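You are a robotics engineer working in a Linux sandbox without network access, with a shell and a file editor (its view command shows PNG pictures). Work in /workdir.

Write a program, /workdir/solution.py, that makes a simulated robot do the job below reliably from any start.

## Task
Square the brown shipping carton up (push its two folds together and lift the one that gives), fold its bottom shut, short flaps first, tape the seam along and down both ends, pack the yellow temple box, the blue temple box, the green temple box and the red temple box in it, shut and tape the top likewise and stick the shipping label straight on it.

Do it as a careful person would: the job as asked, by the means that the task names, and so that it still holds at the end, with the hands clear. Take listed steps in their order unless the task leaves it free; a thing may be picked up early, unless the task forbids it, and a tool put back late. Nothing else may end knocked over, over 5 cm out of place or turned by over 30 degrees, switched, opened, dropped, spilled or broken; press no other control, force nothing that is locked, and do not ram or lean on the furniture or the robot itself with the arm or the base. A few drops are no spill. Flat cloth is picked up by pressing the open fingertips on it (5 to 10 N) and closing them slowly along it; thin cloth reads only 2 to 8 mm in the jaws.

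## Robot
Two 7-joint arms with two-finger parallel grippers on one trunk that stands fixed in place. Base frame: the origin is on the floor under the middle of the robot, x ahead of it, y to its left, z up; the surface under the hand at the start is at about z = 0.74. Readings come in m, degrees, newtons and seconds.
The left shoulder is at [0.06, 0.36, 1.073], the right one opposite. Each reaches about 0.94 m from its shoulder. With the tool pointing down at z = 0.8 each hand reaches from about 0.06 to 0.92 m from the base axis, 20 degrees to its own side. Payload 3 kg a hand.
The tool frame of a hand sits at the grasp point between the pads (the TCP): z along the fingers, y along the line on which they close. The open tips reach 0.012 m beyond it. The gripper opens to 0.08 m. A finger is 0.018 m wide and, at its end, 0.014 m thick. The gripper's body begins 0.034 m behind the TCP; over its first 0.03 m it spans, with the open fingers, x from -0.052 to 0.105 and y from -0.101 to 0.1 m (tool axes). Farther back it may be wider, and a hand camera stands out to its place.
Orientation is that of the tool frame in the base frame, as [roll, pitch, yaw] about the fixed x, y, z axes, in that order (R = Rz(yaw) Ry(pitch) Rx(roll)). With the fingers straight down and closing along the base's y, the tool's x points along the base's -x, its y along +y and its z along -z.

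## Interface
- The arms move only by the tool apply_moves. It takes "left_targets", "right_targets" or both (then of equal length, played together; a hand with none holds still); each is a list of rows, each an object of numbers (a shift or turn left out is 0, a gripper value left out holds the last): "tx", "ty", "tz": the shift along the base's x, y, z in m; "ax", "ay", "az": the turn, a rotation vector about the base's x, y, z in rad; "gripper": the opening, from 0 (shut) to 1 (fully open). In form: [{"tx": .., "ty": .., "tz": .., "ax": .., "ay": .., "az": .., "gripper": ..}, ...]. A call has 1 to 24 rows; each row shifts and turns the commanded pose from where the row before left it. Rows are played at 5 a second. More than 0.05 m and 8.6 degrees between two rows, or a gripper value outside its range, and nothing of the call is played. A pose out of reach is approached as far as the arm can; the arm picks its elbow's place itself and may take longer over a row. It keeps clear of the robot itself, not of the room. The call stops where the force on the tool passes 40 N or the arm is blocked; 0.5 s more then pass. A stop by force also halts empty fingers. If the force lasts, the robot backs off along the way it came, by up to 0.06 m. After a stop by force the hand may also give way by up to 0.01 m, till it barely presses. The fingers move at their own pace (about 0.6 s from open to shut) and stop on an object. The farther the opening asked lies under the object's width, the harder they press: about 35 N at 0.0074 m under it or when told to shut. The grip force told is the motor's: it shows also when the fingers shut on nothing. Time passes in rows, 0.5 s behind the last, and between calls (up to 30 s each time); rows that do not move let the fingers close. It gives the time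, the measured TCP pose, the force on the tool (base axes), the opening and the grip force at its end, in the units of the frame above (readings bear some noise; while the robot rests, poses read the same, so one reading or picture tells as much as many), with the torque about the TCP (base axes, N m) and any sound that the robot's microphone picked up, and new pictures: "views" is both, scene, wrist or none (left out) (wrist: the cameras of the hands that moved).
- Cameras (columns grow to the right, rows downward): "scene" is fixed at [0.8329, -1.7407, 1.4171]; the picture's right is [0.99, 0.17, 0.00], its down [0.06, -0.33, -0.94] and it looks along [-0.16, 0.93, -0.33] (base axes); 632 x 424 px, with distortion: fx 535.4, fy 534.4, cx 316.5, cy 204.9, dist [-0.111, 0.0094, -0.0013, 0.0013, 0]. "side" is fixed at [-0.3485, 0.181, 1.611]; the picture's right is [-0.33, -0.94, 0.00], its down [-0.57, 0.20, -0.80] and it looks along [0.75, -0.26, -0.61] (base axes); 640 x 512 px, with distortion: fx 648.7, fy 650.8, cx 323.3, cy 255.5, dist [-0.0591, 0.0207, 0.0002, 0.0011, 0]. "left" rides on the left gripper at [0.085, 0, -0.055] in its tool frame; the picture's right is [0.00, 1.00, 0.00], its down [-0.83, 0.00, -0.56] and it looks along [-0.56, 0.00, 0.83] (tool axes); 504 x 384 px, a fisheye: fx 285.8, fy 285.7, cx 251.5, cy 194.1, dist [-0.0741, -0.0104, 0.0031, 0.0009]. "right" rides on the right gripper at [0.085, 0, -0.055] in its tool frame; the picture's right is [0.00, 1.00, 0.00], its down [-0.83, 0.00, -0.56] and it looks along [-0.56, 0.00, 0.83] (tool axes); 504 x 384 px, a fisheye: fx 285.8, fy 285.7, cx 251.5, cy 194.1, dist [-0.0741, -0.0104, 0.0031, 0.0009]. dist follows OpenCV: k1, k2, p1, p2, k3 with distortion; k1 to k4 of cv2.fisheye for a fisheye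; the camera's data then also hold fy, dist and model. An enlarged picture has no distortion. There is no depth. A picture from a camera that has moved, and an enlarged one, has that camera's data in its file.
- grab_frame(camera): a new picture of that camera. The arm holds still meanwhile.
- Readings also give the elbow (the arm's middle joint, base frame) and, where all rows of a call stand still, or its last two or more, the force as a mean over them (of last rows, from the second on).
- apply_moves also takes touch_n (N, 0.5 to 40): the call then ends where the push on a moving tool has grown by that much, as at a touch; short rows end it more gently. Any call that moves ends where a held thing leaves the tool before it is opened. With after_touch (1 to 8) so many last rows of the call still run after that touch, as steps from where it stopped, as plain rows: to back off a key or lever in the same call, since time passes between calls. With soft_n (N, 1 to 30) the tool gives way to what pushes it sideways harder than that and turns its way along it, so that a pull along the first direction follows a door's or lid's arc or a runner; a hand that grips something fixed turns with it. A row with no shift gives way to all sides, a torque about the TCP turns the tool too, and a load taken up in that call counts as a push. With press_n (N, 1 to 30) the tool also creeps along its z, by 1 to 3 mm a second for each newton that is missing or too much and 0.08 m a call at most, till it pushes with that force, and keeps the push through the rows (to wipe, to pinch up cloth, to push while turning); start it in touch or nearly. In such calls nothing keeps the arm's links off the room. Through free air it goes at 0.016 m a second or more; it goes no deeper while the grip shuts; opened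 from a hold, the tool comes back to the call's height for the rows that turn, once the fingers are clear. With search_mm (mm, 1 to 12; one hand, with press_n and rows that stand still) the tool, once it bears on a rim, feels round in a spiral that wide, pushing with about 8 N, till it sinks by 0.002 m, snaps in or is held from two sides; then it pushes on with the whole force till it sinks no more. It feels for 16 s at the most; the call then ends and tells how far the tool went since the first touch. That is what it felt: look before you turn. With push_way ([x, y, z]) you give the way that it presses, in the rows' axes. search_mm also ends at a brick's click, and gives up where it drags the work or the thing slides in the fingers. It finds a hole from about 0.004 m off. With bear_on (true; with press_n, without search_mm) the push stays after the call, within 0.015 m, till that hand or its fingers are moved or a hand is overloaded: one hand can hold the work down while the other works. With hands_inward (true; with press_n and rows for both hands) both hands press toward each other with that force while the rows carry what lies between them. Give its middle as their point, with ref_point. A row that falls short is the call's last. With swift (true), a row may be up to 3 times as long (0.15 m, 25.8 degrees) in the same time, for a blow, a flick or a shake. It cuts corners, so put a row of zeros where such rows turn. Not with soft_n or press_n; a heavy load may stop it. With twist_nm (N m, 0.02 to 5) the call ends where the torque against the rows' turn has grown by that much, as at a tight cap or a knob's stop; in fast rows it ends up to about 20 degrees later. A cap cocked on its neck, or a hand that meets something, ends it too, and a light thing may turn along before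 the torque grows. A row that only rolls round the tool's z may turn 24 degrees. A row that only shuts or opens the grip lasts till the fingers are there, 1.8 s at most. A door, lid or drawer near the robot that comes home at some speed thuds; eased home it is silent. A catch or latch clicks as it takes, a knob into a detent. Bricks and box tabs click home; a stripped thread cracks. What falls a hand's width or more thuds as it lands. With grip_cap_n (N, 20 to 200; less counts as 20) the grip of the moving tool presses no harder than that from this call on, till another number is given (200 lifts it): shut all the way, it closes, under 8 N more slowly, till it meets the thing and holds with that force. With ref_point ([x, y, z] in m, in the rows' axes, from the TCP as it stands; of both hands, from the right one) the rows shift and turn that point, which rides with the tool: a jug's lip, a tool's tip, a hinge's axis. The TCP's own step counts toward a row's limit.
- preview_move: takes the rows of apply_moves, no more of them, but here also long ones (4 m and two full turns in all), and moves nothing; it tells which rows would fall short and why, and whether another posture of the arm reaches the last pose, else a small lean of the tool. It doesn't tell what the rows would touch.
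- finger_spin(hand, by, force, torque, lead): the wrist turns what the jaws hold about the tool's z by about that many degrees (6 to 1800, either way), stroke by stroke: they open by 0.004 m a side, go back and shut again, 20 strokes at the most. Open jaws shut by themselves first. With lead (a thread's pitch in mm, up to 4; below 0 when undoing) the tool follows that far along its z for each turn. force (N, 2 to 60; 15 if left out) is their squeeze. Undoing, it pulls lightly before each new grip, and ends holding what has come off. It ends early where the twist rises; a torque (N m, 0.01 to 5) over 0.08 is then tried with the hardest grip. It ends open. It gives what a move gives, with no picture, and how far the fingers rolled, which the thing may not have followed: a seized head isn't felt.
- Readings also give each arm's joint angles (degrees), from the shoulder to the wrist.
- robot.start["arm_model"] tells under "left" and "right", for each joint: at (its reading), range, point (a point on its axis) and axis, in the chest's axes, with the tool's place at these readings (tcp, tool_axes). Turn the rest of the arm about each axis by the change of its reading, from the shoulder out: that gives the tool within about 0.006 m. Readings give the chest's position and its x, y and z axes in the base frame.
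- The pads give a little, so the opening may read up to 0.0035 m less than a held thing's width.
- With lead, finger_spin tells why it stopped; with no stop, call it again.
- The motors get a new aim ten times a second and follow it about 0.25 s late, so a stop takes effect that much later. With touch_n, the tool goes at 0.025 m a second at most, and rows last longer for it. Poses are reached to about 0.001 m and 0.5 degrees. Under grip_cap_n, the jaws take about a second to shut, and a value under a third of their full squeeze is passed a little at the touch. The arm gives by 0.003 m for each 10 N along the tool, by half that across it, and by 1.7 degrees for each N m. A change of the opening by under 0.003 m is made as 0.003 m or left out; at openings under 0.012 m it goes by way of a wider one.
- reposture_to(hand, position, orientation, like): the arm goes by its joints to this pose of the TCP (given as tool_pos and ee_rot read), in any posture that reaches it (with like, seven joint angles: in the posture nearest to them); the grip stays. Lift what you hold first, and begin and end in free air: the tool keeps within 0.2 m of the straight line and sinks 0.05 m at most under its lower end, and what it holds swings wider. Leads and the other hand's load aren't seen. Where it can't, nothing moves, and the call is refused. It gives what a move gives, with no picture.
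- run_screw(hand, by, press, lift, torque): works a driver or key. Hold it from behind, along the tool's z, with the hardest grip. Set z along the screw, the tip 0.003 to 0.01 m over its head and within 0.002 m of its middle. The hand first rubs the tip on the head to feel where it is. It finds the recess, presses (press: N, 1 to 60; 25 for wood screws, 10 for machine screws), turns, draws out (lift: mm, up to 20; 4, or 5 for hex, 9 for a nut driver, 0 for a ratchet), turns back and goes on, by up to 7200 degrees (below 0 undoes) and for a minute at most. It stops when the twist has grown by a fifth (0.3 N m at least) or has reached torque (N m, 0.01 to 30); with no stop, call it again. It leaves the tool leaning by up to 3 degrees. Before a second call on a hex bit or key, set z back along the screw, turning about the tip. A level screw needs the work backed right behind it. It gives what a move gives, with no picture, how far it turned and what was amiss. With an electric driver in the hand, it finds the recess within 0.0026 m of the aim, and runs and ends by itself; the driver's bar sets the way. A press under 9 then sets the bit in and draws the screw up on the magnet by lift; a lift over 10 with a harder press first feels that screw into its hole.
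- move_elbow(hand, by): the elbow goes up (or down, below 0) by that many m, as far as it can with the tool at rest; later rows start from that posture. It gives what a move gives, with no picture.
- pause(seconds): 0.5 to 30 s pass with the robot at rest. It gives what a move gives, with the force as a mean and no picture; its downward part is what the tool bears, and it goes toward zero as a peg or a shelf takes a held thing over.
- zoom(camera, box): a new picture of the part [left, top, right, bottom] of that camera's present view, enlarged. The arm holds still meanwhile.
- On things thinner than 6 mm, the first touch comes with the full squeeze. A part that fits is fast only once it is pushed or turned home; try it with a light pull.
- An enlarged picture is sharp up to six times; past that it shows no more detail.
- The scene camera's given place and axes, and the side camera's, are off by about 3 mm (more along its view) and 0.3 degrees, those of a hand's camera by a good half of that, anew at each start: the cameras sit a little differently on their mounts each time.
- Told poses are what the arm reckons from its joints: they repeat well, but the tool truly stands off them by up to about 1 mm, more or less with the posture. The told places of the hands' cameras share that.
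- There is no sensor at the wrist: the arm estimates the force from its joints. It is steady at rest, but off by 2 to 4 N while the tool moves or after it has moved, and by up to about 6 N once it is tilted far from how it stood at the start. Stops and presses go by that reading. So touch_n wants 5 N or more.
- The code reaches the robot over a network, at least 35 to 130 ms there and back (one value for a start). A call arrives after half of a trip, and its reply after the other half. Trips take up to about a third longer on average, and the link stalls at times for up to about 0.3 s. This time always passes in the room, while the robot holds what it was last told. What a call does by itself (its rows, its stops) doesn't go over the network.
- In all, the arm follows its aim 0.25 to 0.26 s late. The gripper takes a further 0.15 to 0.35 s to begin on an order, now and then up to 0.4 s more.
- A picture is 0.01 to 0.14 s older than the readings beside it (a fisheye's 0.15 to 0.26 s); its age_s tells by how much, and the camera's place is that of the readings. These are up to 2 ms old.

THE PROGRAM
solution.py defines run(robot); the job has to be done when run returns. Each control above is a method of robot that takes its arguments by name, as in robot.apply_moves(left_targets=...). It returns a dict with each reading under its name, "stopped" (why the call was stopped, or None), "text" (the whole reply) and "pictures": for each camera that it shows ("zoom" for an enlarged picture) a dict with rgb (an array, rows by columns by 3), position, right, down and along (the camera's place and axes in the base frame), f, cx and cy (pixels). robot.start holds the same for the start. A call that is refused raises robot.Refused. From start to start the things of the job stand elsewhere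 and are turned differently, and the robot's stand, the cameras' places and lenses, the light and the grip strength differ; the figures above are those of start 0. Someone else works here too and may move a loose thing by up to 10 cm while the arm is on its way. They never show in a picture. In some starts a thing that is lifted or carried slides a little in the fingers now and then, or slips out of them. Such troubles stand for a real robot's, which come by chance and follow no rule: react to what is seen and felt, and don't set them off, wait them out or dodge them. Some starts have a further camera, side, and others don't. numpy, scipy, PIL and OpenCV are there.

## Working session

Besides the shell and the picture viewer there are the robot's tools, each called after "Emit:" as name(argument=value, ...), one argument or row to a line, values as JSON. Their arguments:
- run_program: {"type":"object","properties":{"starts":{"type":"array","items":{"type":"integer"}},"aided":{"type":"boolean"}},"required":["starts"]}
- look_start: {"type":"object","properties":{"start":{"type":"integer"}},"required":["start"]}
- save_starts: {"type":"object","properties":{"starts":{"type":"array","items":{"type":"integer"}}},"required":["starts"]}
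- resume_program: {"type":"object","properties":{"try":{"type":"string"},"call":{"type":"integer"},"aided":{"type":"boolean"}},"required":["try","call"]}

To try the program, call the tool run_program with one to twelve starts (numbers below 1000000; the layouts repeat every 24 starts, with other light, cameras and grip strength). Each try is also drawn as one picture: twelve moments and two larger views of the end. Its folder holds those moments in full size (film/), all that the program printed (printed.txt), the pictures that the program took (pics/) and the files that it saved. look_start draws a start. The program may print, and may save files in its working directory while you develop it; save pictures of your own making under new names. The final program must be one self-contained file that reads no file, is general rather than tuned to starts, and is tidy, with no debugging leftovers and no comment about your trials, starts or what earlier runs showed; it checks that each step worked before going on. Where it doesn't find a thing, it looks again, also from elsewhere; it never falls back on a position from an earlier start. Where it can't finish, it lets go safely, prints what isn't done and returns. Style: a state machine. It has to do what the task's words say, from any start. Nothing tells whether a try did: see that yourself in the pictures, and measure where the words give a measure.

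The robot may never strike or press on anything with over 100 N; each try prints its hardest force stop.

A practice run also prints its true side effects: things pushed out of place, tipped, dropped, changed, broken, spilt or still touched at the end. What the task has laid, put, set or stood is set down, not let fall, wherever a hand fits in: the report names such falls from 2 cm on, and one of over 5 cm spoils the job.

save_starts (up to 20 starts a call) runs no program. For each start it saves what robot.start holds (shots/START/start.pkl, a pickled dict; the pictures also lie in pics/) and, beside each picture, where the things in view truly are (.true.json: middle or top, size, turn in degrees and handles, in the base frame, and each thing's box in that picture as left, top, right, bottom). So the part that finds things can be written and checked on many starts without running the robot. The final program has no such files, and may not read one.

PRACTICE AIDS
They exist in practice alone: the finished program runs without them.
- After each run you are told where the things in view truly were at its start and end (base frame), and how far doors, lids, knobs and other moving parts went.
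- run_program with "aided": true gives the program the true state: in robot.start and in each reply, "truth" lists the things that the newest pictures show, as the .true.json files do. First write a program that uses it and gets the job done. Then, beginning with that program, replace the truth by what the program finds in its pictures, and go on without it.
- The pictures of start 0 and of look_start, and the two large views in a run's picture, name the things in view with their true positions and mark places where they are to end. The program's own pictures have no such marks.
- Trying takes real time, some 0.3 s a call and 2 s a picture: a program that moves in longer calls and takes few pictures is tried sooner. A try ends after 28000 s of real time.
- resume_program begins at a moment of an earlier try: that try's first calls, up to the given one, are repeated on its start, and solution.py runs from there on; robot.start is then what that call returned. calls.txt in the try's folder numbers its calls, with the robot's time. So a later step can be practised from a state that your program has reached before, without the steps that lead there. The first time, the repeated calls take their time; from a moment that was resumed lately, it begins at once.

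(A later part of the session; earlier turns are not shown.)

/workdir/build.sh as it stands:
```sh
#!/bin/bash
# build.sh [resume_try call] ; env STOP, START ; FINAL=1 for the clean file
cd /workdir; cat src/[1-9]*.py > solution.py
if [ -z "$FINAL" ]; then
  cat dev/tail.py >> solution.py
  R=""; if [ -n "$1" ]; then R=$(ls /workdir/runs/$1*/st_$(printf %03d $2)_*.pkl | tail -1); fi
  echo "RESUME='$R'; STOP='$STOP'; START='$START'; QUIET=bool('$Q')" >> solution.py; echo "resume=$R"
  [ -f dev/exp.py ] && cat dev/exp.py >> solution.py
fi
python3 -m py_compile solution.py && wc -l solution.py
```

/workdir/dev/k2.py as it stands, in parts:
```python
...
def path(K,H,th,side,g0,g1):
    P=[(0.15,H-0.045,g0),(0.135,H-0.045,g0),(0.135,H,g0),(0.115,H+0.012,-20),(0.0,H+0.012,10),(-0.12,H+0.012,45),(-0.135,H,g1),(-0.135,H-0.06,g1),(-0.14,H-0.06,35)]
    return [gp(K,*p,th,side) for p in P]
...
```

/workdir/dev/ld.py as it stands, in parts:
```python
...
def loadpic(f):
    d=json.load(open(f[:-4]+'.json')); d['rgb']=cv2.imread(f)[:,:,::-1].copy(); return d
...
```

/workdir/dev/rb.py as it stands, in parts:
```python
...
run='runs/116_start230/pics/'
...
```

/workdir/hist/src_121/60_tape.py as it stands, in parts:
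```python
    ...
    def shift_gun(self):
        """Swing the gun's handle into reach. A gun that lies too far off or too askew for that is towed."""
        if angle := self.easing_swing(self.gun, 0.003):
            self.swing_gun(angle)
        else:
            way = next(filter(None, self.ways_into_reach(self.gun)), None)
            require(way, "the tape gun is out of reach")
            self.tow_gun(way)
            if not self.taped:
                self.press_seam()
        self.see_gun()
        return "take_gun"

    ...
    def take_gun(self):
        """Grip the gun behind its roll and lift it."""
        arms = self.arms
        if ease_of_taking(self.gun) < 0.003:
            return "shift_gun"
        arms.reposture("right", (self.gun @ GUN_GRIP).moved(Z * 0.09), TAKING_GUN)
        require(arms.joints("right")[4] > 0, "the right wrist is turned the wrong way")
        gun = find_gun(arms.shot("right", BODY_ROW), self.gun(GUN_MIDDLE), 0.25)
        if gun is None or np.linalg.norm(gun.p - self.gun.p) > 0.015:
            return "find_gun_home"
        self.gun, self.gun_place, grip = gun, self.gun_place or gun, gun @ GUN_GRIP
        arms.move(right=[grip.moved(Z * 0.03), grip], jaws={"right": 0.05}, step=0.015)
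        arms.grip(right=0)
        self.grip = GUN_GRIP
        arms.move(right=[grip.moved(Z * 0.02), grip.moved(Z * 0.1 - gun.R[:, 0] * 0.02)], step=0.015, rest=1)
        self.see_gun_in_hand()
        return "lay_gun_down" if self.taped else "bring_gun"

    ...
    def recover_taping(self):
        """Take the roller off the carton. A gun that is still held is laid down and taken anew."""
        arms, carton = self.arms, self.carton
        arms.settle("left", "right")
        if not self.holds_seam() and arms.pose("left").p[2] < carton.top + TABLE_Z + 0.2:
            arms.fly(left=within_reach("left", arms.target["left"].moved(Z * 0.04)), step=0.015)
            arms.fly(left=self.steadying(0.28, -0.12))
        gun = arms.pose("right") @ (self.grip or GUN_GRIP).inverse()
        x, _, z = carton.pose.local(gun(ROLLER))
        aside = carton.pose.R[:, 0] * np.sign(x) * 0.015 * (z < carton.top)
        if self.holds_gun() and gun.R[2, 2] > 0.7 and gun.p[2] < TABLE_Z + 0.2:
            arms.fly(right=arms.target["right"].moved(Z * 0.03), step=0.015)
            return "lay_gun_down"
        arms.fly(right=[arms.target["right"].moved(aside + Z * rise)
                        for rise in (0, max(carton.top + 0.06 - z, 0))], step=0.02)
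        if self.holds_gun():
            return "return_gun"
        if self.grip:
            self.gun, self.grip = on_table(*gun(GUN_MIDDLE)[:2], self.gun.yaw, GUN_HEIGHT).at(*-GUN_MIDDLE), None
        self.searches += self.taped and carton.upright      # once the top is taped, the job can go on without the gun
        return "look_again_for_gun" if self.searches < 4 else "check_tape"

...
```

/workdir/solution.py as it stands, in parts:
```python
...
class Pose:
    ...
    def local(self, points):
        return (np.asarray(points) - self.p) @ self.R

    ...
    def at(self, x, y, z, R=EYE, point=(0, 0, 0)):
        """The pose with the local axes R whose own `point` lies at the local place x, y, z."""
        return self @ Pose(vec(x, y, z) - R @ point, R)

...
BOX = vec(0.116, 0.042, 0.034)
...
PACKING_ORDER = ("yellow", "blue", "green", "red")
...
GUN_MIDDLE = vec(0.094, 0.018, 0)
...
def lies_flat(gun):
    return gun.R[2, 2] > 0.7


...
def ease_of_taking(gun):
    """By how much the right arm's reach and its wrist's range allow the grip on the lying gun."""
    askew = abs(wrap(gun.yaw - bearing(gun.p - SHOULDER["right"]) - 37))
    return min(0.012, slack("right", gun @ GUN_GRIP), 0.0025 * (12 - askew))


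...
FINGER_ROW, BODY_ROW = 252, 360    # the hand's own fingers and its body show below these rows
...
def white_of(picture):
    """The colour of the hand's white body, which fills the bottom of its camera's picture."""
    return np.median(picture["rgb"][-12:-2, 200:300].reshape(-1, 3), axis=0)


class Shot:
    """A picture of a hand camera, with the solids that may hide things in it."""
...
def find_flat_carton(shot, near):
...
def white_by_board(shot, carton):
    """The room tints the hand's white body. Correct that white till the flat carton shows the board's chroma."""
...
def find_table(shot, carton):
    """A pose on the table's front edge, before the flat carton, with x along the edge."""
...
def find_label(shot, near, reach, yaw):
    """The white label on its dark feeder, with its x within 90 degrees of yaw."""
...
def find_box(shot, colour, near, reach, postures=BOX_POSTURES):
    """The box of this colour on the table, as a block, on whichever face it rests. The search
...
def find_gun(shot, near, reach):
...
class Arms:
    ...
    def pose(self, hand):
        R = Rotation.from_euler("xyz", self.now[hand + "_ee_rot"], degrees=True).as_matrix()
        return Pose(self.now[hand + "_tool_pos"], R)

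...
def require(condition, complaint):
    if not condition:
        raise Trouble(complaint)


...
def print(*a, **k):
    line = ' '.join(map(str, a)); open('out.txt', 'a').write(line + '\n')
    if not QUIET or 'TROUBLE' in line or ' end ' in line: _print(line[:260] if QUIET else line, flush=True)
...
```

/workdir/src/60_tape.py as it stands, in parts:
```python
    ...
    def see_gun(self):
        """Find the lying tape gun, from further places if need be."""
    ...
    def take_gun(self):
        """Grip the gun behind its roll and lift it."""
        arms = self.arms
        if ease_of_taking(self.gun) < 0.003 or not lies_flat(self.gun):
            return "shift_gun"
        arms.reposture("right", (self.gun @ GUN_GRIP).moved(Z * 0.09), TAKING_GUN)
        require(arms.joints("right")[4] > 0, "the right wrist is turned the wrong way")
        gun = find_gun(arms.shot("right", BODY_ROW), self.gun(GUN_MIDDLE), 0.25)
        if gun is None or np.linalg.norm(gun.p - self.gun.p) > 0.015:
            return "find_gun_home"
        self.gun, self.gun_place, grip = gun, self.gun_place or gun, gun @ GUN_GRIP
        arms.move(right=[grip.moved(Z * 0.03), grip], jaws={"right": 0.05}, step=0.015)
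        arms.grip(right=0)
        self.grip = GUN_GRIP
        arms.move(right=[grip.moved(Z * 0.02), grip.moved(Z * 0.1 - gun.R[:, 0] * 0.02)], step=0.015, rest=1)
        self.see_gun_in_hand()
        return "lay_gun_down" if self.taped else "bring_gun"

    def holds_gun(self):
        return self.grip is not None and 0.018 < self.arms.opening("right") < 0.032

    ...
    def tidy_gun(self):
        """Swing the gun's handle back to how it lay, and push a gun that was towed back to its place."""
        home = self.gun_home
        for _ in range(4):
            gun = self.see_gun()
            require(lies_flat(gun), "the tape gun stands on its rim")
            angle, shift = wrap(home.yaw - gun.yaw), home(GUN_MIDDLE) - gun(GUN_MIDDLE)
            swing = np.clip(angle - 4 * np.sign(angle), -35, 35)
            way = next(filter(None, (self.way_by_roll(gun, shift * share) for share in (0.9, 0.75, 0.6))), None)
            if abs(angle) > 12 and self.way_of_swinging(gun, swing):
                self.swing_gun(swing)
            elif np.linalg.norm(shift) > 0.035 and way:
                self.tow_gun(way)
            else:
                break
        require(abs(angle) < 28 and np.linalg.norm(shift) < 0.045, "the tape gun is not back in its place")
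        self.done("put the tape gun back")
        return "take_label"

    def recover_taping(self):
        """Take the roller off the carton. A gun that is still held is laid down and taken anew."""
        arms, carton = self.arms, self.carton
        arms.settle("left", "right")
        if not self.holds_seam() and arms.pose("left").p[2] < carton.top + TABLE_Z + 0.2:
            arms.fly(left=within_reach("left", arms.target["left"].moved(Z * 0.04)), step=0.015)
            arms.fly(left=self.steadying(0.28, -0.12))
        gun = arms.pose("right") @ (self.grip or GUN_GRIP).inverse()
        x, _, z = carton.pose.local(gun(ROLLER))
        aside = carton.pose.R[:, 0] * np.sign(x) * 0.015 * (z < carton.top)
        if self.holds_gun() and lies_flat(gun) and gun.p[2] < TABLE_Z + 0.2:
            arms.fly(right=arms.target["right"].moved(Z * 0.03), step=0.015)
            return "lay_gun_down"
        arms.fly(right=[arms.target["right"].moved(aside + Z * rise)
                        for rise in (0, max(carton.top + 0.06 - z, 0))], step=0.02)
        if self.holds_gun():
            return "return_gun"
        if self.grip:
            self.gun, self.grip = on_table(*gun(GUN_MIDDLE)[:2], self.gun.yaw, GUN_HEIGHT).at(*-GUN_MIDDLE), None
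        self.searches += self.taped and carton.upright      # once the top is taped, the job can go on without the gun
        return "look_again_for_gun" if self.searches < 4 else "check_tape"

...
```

```bash
cd /workdir && rm -f dev/exp.py && cp hist/src_121/60_tape.py src/60_tape.py && python3 - <<'EOF'
p='src/60_tape.py'; s=open(p).read()
s=s.replace('''too askew for that is towed."""
''','''too askew for that is towed."""
        require(lies_flat(self.gun), "the tape gun stands on its rim")
''')
s=s.replace('''        if ease_of_taking(self.gun) < 0.003:
            return "shift_gun"''','''        if ease_of_taking(self.gun) < 0.003 or not lies_flat(self.gun):
            return "shift_gun"''')
s=s.replace("if gun is None or np.linalg.norm(gun.p - self.gun.p) > 0.015:","if gun is None or not lies_flat(gun) or np.linalg.norm(gun.p - self.gun.p) > 0.015:")
s=s.replace("if self.holds_gun() and gun.R[2, 2] > 0.7 and","if self.holds_gun() and lies_flat(gun) and")
s=s.replace('''            gun = self.see_gun()
            angle, shift =''','''            gun = self.see_gun()
            require(lies_flat(gun), "the tape gun stands on its rim")
            angle, shift =''')
open(p,'w').write(s)
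EOF
cat > dev/rs.py <<'EOF'
exec(open('/workdir/dev/rb.py').read().split("if __name__")[0])
from multiprocessing import Pool
cv2.setNumThreads(1)
_fit=fit; SC=[]
def fit(*a,**k):
    r=_fit(*a,**k); SC.append(round(float(r[1]),2)); return r
def one(run):
    run+='/pics/'; out=[]
    try:
        wl,wr=white_of(loadpic(run+'000_left.png')),white_of(loadpic(run+'000_right.png'))
        right=Shot(loadpic(run+'002_right.png'),wr); left=Shot(loadpic(run+'003_left.png'),wl)
    except Exception as e: return []
    flat=find_flat_carton(right,right.pose.p); t0=find_table(right,flat)
    for s in (left,right): s.white=white_by_board(s,flat)
    t=find_table(right,flat); SC.clear(); gun=find_gun(right,flat(0.42,0,0),0.35); sc=[tuple(SC)]
    label=find_label(left,flat(-0.25,0.2,0),0.3,flat.yaw+90)
    changed=np.abs(np.log(left.white/wl)).max()>0.015
    boxes=[find_box(left,c,flat.at(-0.2,0,0),0.38,postures=[BOX]) for c in PACKING_ORDER] if changed else [1]
    bad=[k for k,v in dict(table=t,gun=gun,label=label,boxes=all(boxes)).items() if not v]
    if t and t0 and (abs(t.yaw-t0.yaw)>1.1 or abs(t0.local(t.p)[1])>0.005): bad.append(('table moved',t.yaw-t0.yaw,t0.local(t.p)[1]))
    if gun and not lies_flat(gun): bad.append('rim')
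    for f in sorted(glob.glob(run+'*_right.png')):
        n=int(os.path.basename(f)[:3])
        if gun and 108<n<124:
            s=Shot(loadpic(f),right.white,[],BODY_ROW); q=s.pose.local(gun(GUN_MIDDLE))
            if q[2]>0 and np.hypot(*q[:2])<0.7*q[2] and q[2]<0.45:
                SC.clear(); g=find_gun(s,gun(GUN_MIDDLE),0.25); sc.append(tuple(SC))
                if g and not lies_flat(g): bad.append(('rim',n))
    return [(run[5:-6],bad,sc)]
runs=sorted(r for r in glob.glob('runs/1[12][0-9]_start*') if 119<=int(r[5:8])<=121)
with Pool(2) as p: res=sum(p.map(one,runs),[])
for r in res:
    if r[1] or any(len(s)>1 for s in r[2]): print(r)
print(len(res),sum(len(r[2]) for r in res),np.percentile([s[0] for r in res for s in r[2] if s],[0,10,50]))
EOF
FINAL=1 ./build.sh; awk 'length>120' solution.py | wc -l; diff hist/solution_121.py solution.py | grep '^[<>]' | cut -c1-140; time timeout 100 python3 dev/rs.py
```

```text
2175 solution.py
0
> def gun_on_rim(x, y, yaw):
>     """A gun that has fallen may stand on its roll's rim and its handle's end."""
>     return on_table(x, y, yaw, 0.032).at(0, 0, 0, rot(Y, -21) @ rot(X, -90))
> 
> 
> def lies_flat(gun):
>     return gun.R[2, 2] > 0.7
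> 
> 
> BOARD_CHROMA = (0.198, 0.325), (0.24, 0.355)      # least and most, of red over green and of green over blue
> def white_by_board(shot, carton):
>     """The room tints the hand's white body. Correct that white till the flat carton shows the board's chroma."""
>     x, y = np.meshgrid(np.arange(-0.1, 0.25, 0.005), np.arange(-0.11, 0.11, 0.005))
>     patch = Patch(shot, carton(np.dstack([x, y, 0 * x + 2 * BOARD])))
>     board = patch.evidence("brown") > 0
>     if board.sum() < 300:
>         return shot.white
>     chroma = vec(np.median(patch.warm[board]), np.median(patch.yellowish[board]))
>     warm, yellowish = chroma - np.clip(chroma, *BOARD_CHROMA)
>     return shot.white * np.exp((warm, 0, -yellowish))
> 
> 
<         found, score = fit(gun_sights(shot, guess), lambda q: gun_shapes(on_table(*q, GUN_HEIGHT)),
>         sights = gun_sights(shot, guess)
>         found, score = fit(sights, lambda q: gun_shapes(on_table(*q, GUN_HEIGHT)),
>         if score < 0.7:
>             standing, better = fit(sights, lambda q: gun_shapes(gun_on_rim(*q)), found, (0.025, 0.025, 12))
>             if better > max(score + 0.05, 0.4):
>                 return gun_on_rim(*standing)
>             for hand, shot in (("left", left), ("right", right)):
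>                 shot.white = arms.white[hand] = white_by_board(shot, flat)
>         require(lies_flat(self.gun), "the tape gun stands on its rim")
<         if ease_of_taking(self.gun) < 0.003:
>         if ease_of_taking(self.gun) < 0.003 or not lies_flat(self.gun):
<         if gun is None or np.linalg.norm(gun.p - self.gun.p) > 0.015:
>         if gun is None or not lies_flat(gun) or np.linalg.norm(gun.p - self.gun.p) > 0.015:
>             require(lies_flat(gun), "the tape gun stands on its rim")
<         if self.holds_gun() and gun.R[2, 2] > 0.7 and gun.p[2] < TABLE_Z + 0.2:
>         if self.holds_gun() and lies_flat(gun) and gun.p[2] < TABLE_Z + 0.2:
('120_start262', [], [(0.88,), (0.88,), (0.84,), (0.81,), (-0.63, -0.57)])
('121_start271', [], [(0.88,), (0.89,), (0.84,), (0.86,), (-0.65, -0.57)])
36 140 [-0.65  0.77  0.85]
real	0m55.247s
user	1m35.871s
sys	0m2.832s
```

```bash
cd /workdir && cp -r src hist/src_125; cp solution.py hist/solution_125.py; python3 -c "import ast;ast.parse(open('solution.py').read());print('ok')"; wc -l solution.py
```

```text
ok
2175 solution.py
```

Emit:
run_program(
  starts=[274,275,276,277,279,280,281,282,283,285,286,287],
)

```text
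start 274: the program ran to its end; ended at 1042 s after 522 calls; force stops 0; side effects: none; picture: runs/125_start274/film.png
truly, at the start (base frame, m): brown shipping carton middle [0.645, -0.168, 0.742], turned -45.0 degrees; yellow temple box middle [0.457, -0.094, 0.757], turned 47.0 degrees; brown shipping carton inside top [0.613, -0.2, 0.828], turned -45.0 degrees; blue temple box middle [0.349, -0.054, 0.757], turned -92.0 degrees; green temple box middle [0.564, 0.012, 0.757], turned 46.0 degrees; red temple box middle [0.507, 0.068, 0.757], turned 43.0 degrees; shipping label middle [0.634, 0.139, 0.815], turned -45.0 degrees; label feeder middle [0.653, 0.158, 0.777], turned -45.0 degrees; brown shipping carton left bottom flap middle [0.556, -0.207, 0.749], turned to 0.0 degrees (shut 90.0, open 0.0); brown shipping carton front bottom flap middle [0.578, -0.235, 0.742], turned to 0.0 degrees (shut 90.0, open 0.0); brown shipping carton left wall middle [0.62, -0.144, 0.749], turned to 2.0 degrees (shut 90.0, open 0.0); brown shipping carton back bottom flap middle [0.699, -0.355, 0.752], turned to 0.0 degrees (shut 90.0, open 0.0); brown shipping carton right bottom flap middle [0.726, -0.377, 0.745], turned to -0.0 degrees (shut 90.0, open 0.0); brown shipping carton back wall middle [0.765, -0.289, 0.752], turned to 178.0 degrees (shut 90.0, open 0.0); brown shipping carton left top flap middle [0.684, -0.08, 0.749], turned to 0.0 degrees (shut 90.0, open 0.0); brown shipping carton front top flap middle [0.711, -0.102, 0.742], turned to 0.0 degrees (shut 90.0, open 0.0)
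truly, at the end (base frame, m): brown shipping carton middle [0.696, -0.18, 0.792], turned -60.0 degrees; yellow temple box middle [0.586, -0.136, 0.764], turned 35.0 degrees; brown shipping carton inside top [0.621, -0.223, 0.748], turned -60.0 degrees; blue temple box middle [0.684, -0.3, 0.764], turned -151.0 degrees; green temple box middle [0.663, -0.264, 0.764], turned -151.0 degrees; red temple box middle [0.627, -0.201, 0.762], turned 32.0 degrees; shipping label middle [0.668, -0.219, 0.845], turned 30.0 degrees; brown shipping carton back top flap middle [0.586, -0.25, 0.843], turned to 90.0 degrees (shut 90.0, open 0.0); brown shipping carton right top flap middle [0.661, -0.294, 0.839], turned to 89.9 degrees (shut 90.0, open 0.0); brown shipping carton back wall middle [0.549, -0.272, 0.792], turned to 92.0 degrees (shut 90.0, open 0.0); brown shipping carton right wall middle [0.684, -0.331, 0.792], turned to 88.0 degrees (shut 90.0, open 0.0); brown shipping carton front top flap middle [0.659, -0.201, 0.843], turned to 90.1 degrees (shut 90.0, open 0.0)
truly, parts that move: brown shipping carton left bottom flap turns from 90 (shut) to 0 (open) degrees: 0 at the start, -0.1 to 131.3 on the way, 89.7 at the end; brown shipping carton front bottom flap turns from 90 (shut) to 0 (open) degrees: 0 at the start, -1.5 to 90.3 on the way, 90 at the end; brown shipping carton left wall turns from 90 (shut) to 0 (open) degrees: 2 at the start, 2 to 132 on the way, 88 at the end; brown shipping carton back bottom flap turns from 90 (shut) to 0 (open) degrees: 0 at the start, -4.9 to 90.3 on the way, 90 at the end; brown shipping carton right bottom flap turns from 90 (shut) to 0 (open) degrees: -0 at the start, -0.2 to 131.6 on the way, 89.7 at the end; brown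 shipping carton back wall turns from 90 (shut) to 0 (open) degrees: 178 at the start, 48 to 178 on the way, 92 at the end; brown shipping carton left top flap turns from 90 (shut) to 0 (open) degrees: 0 at the start, -0.6 to 132.8 on the way, 89.9 at the end; brown shipping carton front top flap turns from 90 (shut) to 0 (open) degrees: 0 at the start, -4.2 to 90.3 on the way, 90.1 at the end
pick_box: the blue box is not in the jaws
The carton is packed, taped and labelled.

start 275: the program ran to its end; ended at 1068 s after 545 calls; force stops 0; side effects: none; picture: runs/125_start275/film.png
truly, at the start (base frame, m): brown shipping carton middle [0.6, -0.248, 0.742], turned -35.0 degrees; yellow temple box middle [0.459, -0.131, 0.757], turned 36.0 degrees; brown shipping carton inside top [0.574, -0.284, 0.828], turned -35.0 degrees; blue temple box middle [0.405, -0.039, 0.757], turned 21.0 degrees; green temple box middle [0.549, 0.019, 0.757], turned 18.0 degrees; red temple box middle [0.708, -0.021, 0.757], turned -27.0 degrees; shipping label middle [0.628, 0.159, 0.815], turned -59.0 degrees; label feeder middle [0.651, 0.173, 0.777], turned -59.0 degrees; brown shipping carton left bottom flap middle [0.519, -0.301, 0.749], turned to 0.0 degrees (shut 90.0, open 0.0); brown shipping carton front bottom flap middle [0.546, -0.325, 0.742], turned to 0.0 degrees (shut 90.0, open 0.0); brown shipping carton left wall middle [0.571, -0.228, 0.749], turned to 2.0 degrees (shut 90.0, open 0.0); brown shipping carton back bottom flap middle [0.684, -0.423, 0.752], turned to 0.0 degrees (shut 90.0, open 0.0); brown shipping carton left top flap middle [0.623, -0.154, 0.749], turned to 0.0 degrees (shut 90.0, open 0.0); brown shipping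 carton front top flap middle [0.654, -0.172, 0.742], turned to 0.0 degrees (shut 90.0, open 0.0); brown shipping carton back wall middle [0.739, -0.346, 0.752], turned to 178.0 degrees (shut 90.0, open 0.0); brown shipping carton right bottom flap middle [0.715, -0.44, 0.745], turned to -0.0 degrees (shut 90.0, open 0.0)
truly, at the end (base frame, m): brown shipping carton middle [0.685, -0.19, 0.792], turned -57.0 degrees; yellow temple box middle [0.576, -0.152, 0.764], turned 36.0 degrees; brown shipping carton inside top [0.613, -0.237, 0.748], turned -57.0 degrees; blue temple box middle [0.681, -0.311, 0.764], turned 33.0 degrees; green temple box middle [0.658, -0.276, 0.764], turned 33.0 degrees; red temple box middle [0.618, -0.216, 0.762], turned 35.0 degrees; shipping label middle [0.664, -0.239, 0.845], turned 33.0 degrees; brown shipping carton back top flap middle [0.58, -0.266, 0.843], turned to 90.0 degrees (shut 90.0, open 0.0); brown shipping carton right top flap middle [0.656, -0.307, 0.839], turned to 89.9 degrees (shut 90.0, open 0.0); brown shipping carton back wall middle [0.543, -0.29, 0.792], turned to 92.3 degrees (shut 90.0, open 0.0); brown shipping carton right wall middle [0.681, -0.342, 0.792], turned to 87.7 degrees (shut 90.0, open 0.0); brown shipping carton front top flap middle [0.649, -0.213, 0.843], turned to 90.2 degrees (shut 90.0, open 0.0); brown shipping carton left top flap middle [0.573, -0.173, 0.839], turned to 89.9 degrees (shut 90.0, open 0.0); brown shipping carton right bottom flap middle [0.656, -0.307, 0.745], turned to 89.7 degrees (shut 90.0, open 0.0)
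truly, parts that move: brown shipping carton left bottom flap turns from 90 (shut) to 0 (open) degrees: 0 at the start, -0.2 to 130.6 on the way, 89.7 at the end; brown shipping carton front bottom flap turns from 90 (shut) to 0 (open) degrees: 0 at the start, -1.5 to 90.3 on the way, 90 at the end; brown shipping carton left wall turns from 90 (shut) to 0 (open) degrees: 2 at the start, 2 to 132.7 on the way, 87.7 at the end; brown shipping carton back bottom flap turns from 90 (shut) to 0 (open) degrees: 0 at the start, -5.4 to 90.3 on the way, 90 at the end; brown shipping carton left top flap turns from 90 (shut) to 0 (open) degrees: 0 at the start, -0.6 to 131.6 on the way, 89.9 at the end; brown shipping carton front top flap turns from 90 (shut) to 0 (open) degrees: 0 at the start, -5.5 to 90.3 on the way, 90.2 at the end; brown shipping carton back wall turns from 90 (shut) to 0 (open) degrees: 178 at the start, 47.3 to 178 on the way, 92.3 at the end; brown shipping carton right bottom flap turns from 90 (shut) to 0 (open) degrees: -0 at the start, -0.5 to 132.2 on the way, 89.7 at the end
pick_box: stopped in row 4 (right hand): the held thing left the tool; the commanded pose is now the measured one
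pick_box: stopped in row 4 (right hand): the held thing left the tool; the commanded pose is now the measured one
The carton is packed, taped and labelled.

start 276: the program ran to its end; ended at 1037 s after 505 calls; force stops 0; side effects: none; picture: runs/125_start276/film.png
truly, at the start (base frame, m): brown shipping carton middle [0.628, -0.2, 0.742], turned -34.0 degrees; yellow temple box middle [0.456, -0.097, 0.757], turned 40.0 degrees; brown shipping carton inside top [0.604, -0.237, 0.828], turned -34.0 degrees; blue temple box middle [0.365, -0.044, 0.757], turned -12.0 degrees; green temple box middle [0.564, -0.006, 0.757], turned 57.0 degrees; red temple box middle [0.488, 0.042, 0.757], turned 48.0 degrees; shipping label middle [0.618, 0.144, 0.815], turned -30.0 degrees; label feeder middle [0.631, 0.166, 0.777], turned -30.0 degrees; brown shipping carton left bottom flap middle [0.549, -0.255, 0.749], turned to 0.0 degrees (shut 90.0, open 0.0); brown shipping carton front bottom flap middle [0.576, -0.278, 0.742], turned to 0.0 degrees (shut 90.0, open 0.0); brown shipping carton left top flap middle [0.649, -0.106, 0.749], turned to 0.0 degrees (shut 90.0, open 0.0); brown shipping carton left wall middle [0.599, -0.18, 0.749], turned to 2.0 degrees (shut 90.0, open 0.0); brown shipping carton front top flap middle [0.681, -0.122, 0.742], turned to 0.0 degrees (shut 90.0, open 0.0); brown shipping carton back bottom flap middle [0.717, -0.372, 0.752], turned to 0.0 degrees (shut 90.0, open 0.0)
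truly, at the end (base frame, m): brown shipping carton middle [0.695, -0.181, 0.792], turned -59.0 degrees; yellow temple box middle [0.586, -0.139, 0.764], turned 34.0 degrees; brown shipping carton inside top [0.62, -0.225, 0.748], turned -59.0 degrees; blue temple box middle [0.682, -0.303, 0.764], turned -150.0 degrees; green temple box middle [0.664, -0.265, 0.764], turned 30.0 degrees; red temple box middle [0.631, -0.208, 0.76], turned 31.0 degrees; shipping label middle [0.669, -0.222, 0.845], turned 31.0 degrees; brown shipping carton back top flap middle [0.586, -0.253, 0.843], turned to 90.0 degrees (shut 90.0, open 0.0); brown shipping carton right top flap middle [0.661, -0.296, 0.839], turned to 89.9 degrees (shut 90.0, open 0.0); brown shipping carton back wall middle [0.549, -0.275, 0.792], turned to 92.3 degrees (shut 90.0, open 0.0); brown shipping carton right wall middle [0.684, -0.333, 0.792], turned to 87.7 degrees (shut 90.0, open 0.0); brown shipping carton front top flap middle [0.658, -0.203, 0.843], turned to 90.2 degrees (shut 90.0, open 0.0); brown shipping carton left top flap middle [0.583, -0.159, 0.839], turned to 89.9 degrees (shut 90.0, open 0.0)
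truly, parts that move: brown shipping carton left bottom flap turns from 90 (shut) to 0 (open) degrees: 0 at the start, 0 to 130.7 on the way, 89.7 at the end; brown shipping carton front bottom flap turns from 90 (shut) to 0 (open) degrees: 0 at the start, -1.5 to 90.3 on the way, 90 at the end; brown shipping carton left top flap turns from 90 (shut) to 0 (open) degrees: 0 at the start, -0.3 to 133.5 on the way, 89.9 at the end; brown shipping carton left wall turns from 90 (shut) to 0 (open) degrees: 2 at the start, 2 to 131.7 on the way, 87.7 at the end; brown shipping carton front top flap turns from 90 (shut) to 0 (open) degrees: 0 at the start, -3.3 to 90.3 on the way, 90.2 at the end; brown shipping carton back bottom flap turns from 90 (shut) to 0 (open) degrees: 0 at the start, -5.3 to 90.3 on the way, 90 at the end; brown shipping carton right wall turns from 90 (shut) to 0 (open) degrees: 2 at the start, 2 to 131.7 on the way, 87.7 at the end; brown shipping carton right top flap turns from 90 (shut) to 0 (open) degrees: -0 at the start, -0.1 to 131.5 on the way, 89.9 at the end
The carton is packed, taped and labelled.

start 277: the program ran to its end; ended at 1048 s after 505 calls; force stops 0; side effects: none; picture: runs/125_start277/film.png
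truly, at the start (base frame, m): brown shipping carton middle [0.574, -0.239, 0.742], turned -45.0 degrees; yellow temple box middle [0.404, -0.193, 0.757], turned 51.0 degrees; brown shipping carton inside top [0.543, -0.271, 0.828], turned -45.0 degrees; blue temple box middle [0.284, -0.128, 0.757], turned 143.0 degrees; green temple box middle [0.493, -0.059, 0.757], turned 46.0 degrees; red temple box middle [0.436, -0.002, 0.757], turned 43.0 degrees; shipping label middle [0.564, 0.068, 0.815], turned -45.0 degrees; brown shipping carton back bottom flap middle [0.628, -0.426, 0.752], turned to 0.0 degrees (shut 90.0, open 0.0); label feeder middle [0.582, 0.087, 0.777], turned -45.0 degrees; brown shipping carton right bottom flap middle [0.655, -0.448, 0.745], turned to -0.0 degrees (shut 90.0, open 0.0); brown shipping carton front bottom flap middle [0.508, -0.305, 0.742], turned to 0.0 degrees (shut 90.0, open 0.0); brown shipping carton left bottom flap middle [0.486, -0.278, 0.749], turned to 0.0 degrees (shut 90.0, open 0.0); brown shipping carton back wall middle [0.694, -0.359, 0.752], turned to 178.0 degrees (shut 90.0, open 0.0); brown shipping carton right wall middle [0.719, -0.384, 0.745], turned to 2.0 degrees (shut 90.0, open 0.0); brown shipping carton left wall middle [0.549, -0.214, 0.749], turned to 2.0 degrees (shut 90.0, open 0.0); brown shipping carton left top flap middle [0.613, -0.151, 0.749], turned to 0.0 degrees (shut 90.0, open 0.0)
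truly, at the end (base frame, m): brown shipping carton middle [0.625, -0.252, 0.792], turned -59.0 degrees; yellow temple box middle [0.512, -0.206, 0.764], turned 32.0 degrees; brown shipping carton inside top [0.551, -0.296, 0.748], turned -59.0 degrees; blue temple box middle [0.611, -0.362, 0.764], turned 29.0 degrees; green temple box middle [0.54, -0.239, 0.764], turned -148.0 degrees; red temple box middle [0.572, -0.299, 0.762], turned 31.0 degrees; shipping label middle [0.596, -0.293, 0.845], turned 30.0 degrees; brown shipping carton right top flap middle [0.591, -0.366, 0.839], turned to 89.9 degrees (shut 90.0, open 0.0); brown shipping carton back top flap middle [0.516, -0.322, 0.843], turned to 90.0 degrees (shut 90.0, open 0.0); brown shipping carton right wall middle [0.614, -0.403, 0.792], turned to 88.2 degrees (shut 90.0, open 0.0); brown shipping carton back wall middle [0.479, -0.344, 0.792], turned to 91.8 degrees (shut 90.0, open 0.0); brown shipping carton front top flap middle [0.588, -0.274, 0.843], turned to 90.2 degrees (shut 90.0, open 0.0); brown shipping carton left top flap middle [0.513, -0.23, 0.839], turned to 89.9 degrees (shut 90.0, open 0.0); brown shipping carton right bottom flap middle [0.591, -0.366, 0.745], turned to 89.7 degrees (shut 90.0, open 0.0); brown shipping carton back bottom flap middle [0.516, -0.322, 0.742], turned to 90.0 degrees (shut 90.0, open 0.0); brown shipping carton left wall middle [0.49, -0.193, 0.792], turned to 88.2 degrees (shut 90.0, open 0.0)
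truly, parts that move: brown shipping carton back bottom flap turns from 90 (shut) to 0 (open) degrees: 0 at the start, -5.3 to 90.3 on the way, 90 at the end; brown shipping carton right bottom flap turns from 90 (shut) to 0 (open) degrees: -0 at the start, -0 to 131.6 on the way, 89.7 at the end; brown shipping carton front bottom flap turns from 90 (shut) to 0 (open) degrees: 0 at the start, -1.5 to 90.3 on the way, 90 at the end; brown shipping carton left bottom flap turns from 90 (shut) to 0 (open) degrees: 0 at the start, 0 to 130.1 on the way, 89.7 at the end; brown shipping carton back wall turns from 90 (shut) to 0 (open) degrees: 178 at the start, 49 to 178 on the way, 91.8 at the end; brown shipping carton right wall turns from 90 (shut) to 0 (open) degrees: 2 at the start, 2 to 131 on the way, 88.2 at the end; brown shipping carton left wall turns from 90 (shut) to 0 (open) degrees: 2 at the start, 2 to 131 on the way, 88.2 at the end; brown shipping carton left top flap turns from 90 (shut) to 0 (open) degrees: 0 at the start, -1 to 131.5 on the way, 89.9 at the end
The carton is packed, taped and labelled.

start 279: the program ran to its end; ended at 1049 s after 524 calls; force stops 0; side effects: none; picture: runs/125_start279/film.png
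truly, at the start (base frame, m): brown shipping carton middle [0.645, -0.168, 0.742], turned -45.0 degrees; yellow temple box middle [0.457, -0.094, 0.757], turned 47.0 degrees; brown shipping carton inside top [0.613, -0.2, 0.828], turned -45.0 degrees; blue temple box middle [0.368, -0.05, 0.757], turned 135.0 degrees; green temple box middle [0.554, 0.098, 0.757], turned 150.0 degrees; red temple box middle [0.46, 0.03, 0.757], turned -136.0 degrees; shipping label middle [0.634, 0.139, 0.815], turned -45.0 degrees; label feeder middle [0.653, 0.158, 0.777], turned -45.0 degrees; brown shipping carton left bottom flap middle [0.556, -0.207, 0.749], turned to 0.0 degrees (shut 90.0, open 0.0); brown shipping carton front bottom flap middle [0.579, -0.235, 0.742], turned to 0.0 degrees (shut 90.0, open 0.0); brown shipping carton back bottom flap middle [0.699, -0.355, 0.752], turned to 0.0 degrees (shut 90.0, open 0.0); brown shipping carton left wall middle [0.62, -0.143, 0.749], turned to 2.0 degrees (shut 90.0, open 0.0); brown shipping carton right bottom flap middle [0.726, -0.377, 0.745], turned to -0.0 degrees (shut 90.0, open 0.0); brown shipping carton back wall middle [0.765, -0.288, 0.752], turned to 178.0 degrees (shut 90.0, open 0.0); brown shipping carton right wall middle [0.79, -0.313, 0.745], turned to 2.0 degrees (shut 90.0, open 0.0); brown shipping carton left top flap middle [0.684, -0.08, 0.749], turned to 0.0 degrees (shut 90.0, open 0.0)
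truly, at the end (base frame, m): brown shipping carton middle [0.694, -0.182, 0.792], turned -60.0 degrees; yellow temple box middle [0.585, -0.136, 0.764], turned 34.0 degrees; brown shipping carton inside top [0.619, -0.225, 0.748], turned -60.0 degrees; blue temple box middle [0.682, -0.303, 0.764], turned 29.0 degrees; green temple box middle [0.608, -0.171, 0.764], turned -146.0 degrees; red temple box middle [0.645, -0.233, 0.762], turned -148.0 degrees; shipping label middle [0.666, -0.222, 0.845], turned 30.0 degrees; brown shipping carton back top flap middle [0.585, -0.253, 0.843], turned to 90.0 degrees (shut 90.0, open 0.0); brown shipping carton right top flap middle [0.659, -0.297, 0.839], turned to 89.9 degrees (shut 90.0, open 0.0); brown shipping carton back wall middle [0.548, -0.274, 0.792], turned to 92.1 degrees (shut 90.0, open 0.0); brown shipping carton right wall middle [0.682, -0.333, 0.792], turned to 87.9 degrees (shut 90.0, open 0.0); brown shipping carton front top flap middle [0.657, -0.203, 0.843], turned to 90.2 degrees (shut 90.0, open 0.0); brown shipping carton left top flap middle [0.583, -0.159, 0.839], turned to 89.9 degrees (shut 90.0, open 0.0)
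truly, parts that move: brown shipping carton left bottom flap turns from 90 (shut) to 0 (open) degrees: 0 at the start, 0 to 129.9 on the way, 89.7 at the end; brown shipping carton front bottom flap turns from 90 (shut) to 0 (open) degrees: 0 at the start, -1.5 to 90.3 on the way, 90 at the end; brown shipping carton back bottom flap turns from 90 (shut) to 0 (open) degrees: 0 at the start, -5.2 to 90.3 on the way, 90 at the end; brown shipping carton left wall turns from 90 (shut) to 0 (open) degrees: 2 at the start, 2 to 131 on the way, 87.9 at the end; brown shipping carton right bottom flap turns from 90 (shut) to 0 (open) degrees: -0 at the start, -0 to 130.3 on the way, 89.7 at the end; brown shipping carton back wall turns from 90 (shut) to 0 (open) degrees: 178 at the start, 49 to 178 on the way, 92.1 at the end; brown shipping carton right wall turns from 90 (shut) to 0 (open) degrees: 2 at the start, 2 to 131 on the way, 87.9 at the end; brown shipping carton left top flap turns from 90 (shut) to 0 (open) degrees: 0 at the start, -0.5 to 131.4 on the way, 89.9 at the end
The carton is packed, taped and labelled.

start 280: the program ran to its end; ended at 1112 s after 532 calls; force stops 0; side effects: none; picture: runs/125_start280/film.png
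truly, at the start (base frame, m): brown shipping carton middle [0.645, -0.168, 0.742], turned -45.0 degrees; yellow temple box middle [0.457, -0.094, 0.757], turned 47.0 degrees; brown shipping carton inside top [0.613, -0.2, 0.828], turned -45.0 degrees; blue temple box middle [0.4, -0.014, 0.757], turned 126.0 degrees; green temple box middle [0.564, 0.012, 0.757], turned 46.0 degrees; red temple box middle [0.507, 0.068, 0.757], turned 43.0 degrees; shipping label middle [0.634, 0.139, 0.815], turned -45.0 degrees; brown shipping carton back bottom flap middle [0.699, -0.355, 0.752], turned to 0.0 degrees (shut 90.0, open 0.0); brown shipping carton front bottom flap middle [0.578, -0.235, 0.742], turned to 0.0 degrees (shut 90.0, open 0.0); brown shipping carton left bottom flap middle [0.556, -0.207, 0.749], turned to 0.0 degrees (shut 90.0, open 0.0); brown shipping carton right bottom flap middle [0.726, -0.377, 0.745], turned to -0.0 degrees (shut 90.0, open 0.0); label feeder middle [0.653, 0.158, 0.777], turned -45.0 degrees; brown shipping carton back wall middle [0.765, -0.289, 0.752], turned to 178.0 degrees (shut 90.0, open 0.0); brown shipping carton left wall middle [0.62, -0.144, 0.749], turned to 2.0 degrees (shut 90.0, open 0.0); brown shipping carton right wall middle [0.79, -0.314, 0.745], turned to 2.0 degrees (shut 90.0, open 0.0); brown shipping carton back top flap middle [0.831, -0.222, 0.752], turned to 0.0 degrees (shut 90.0, open 0.0)
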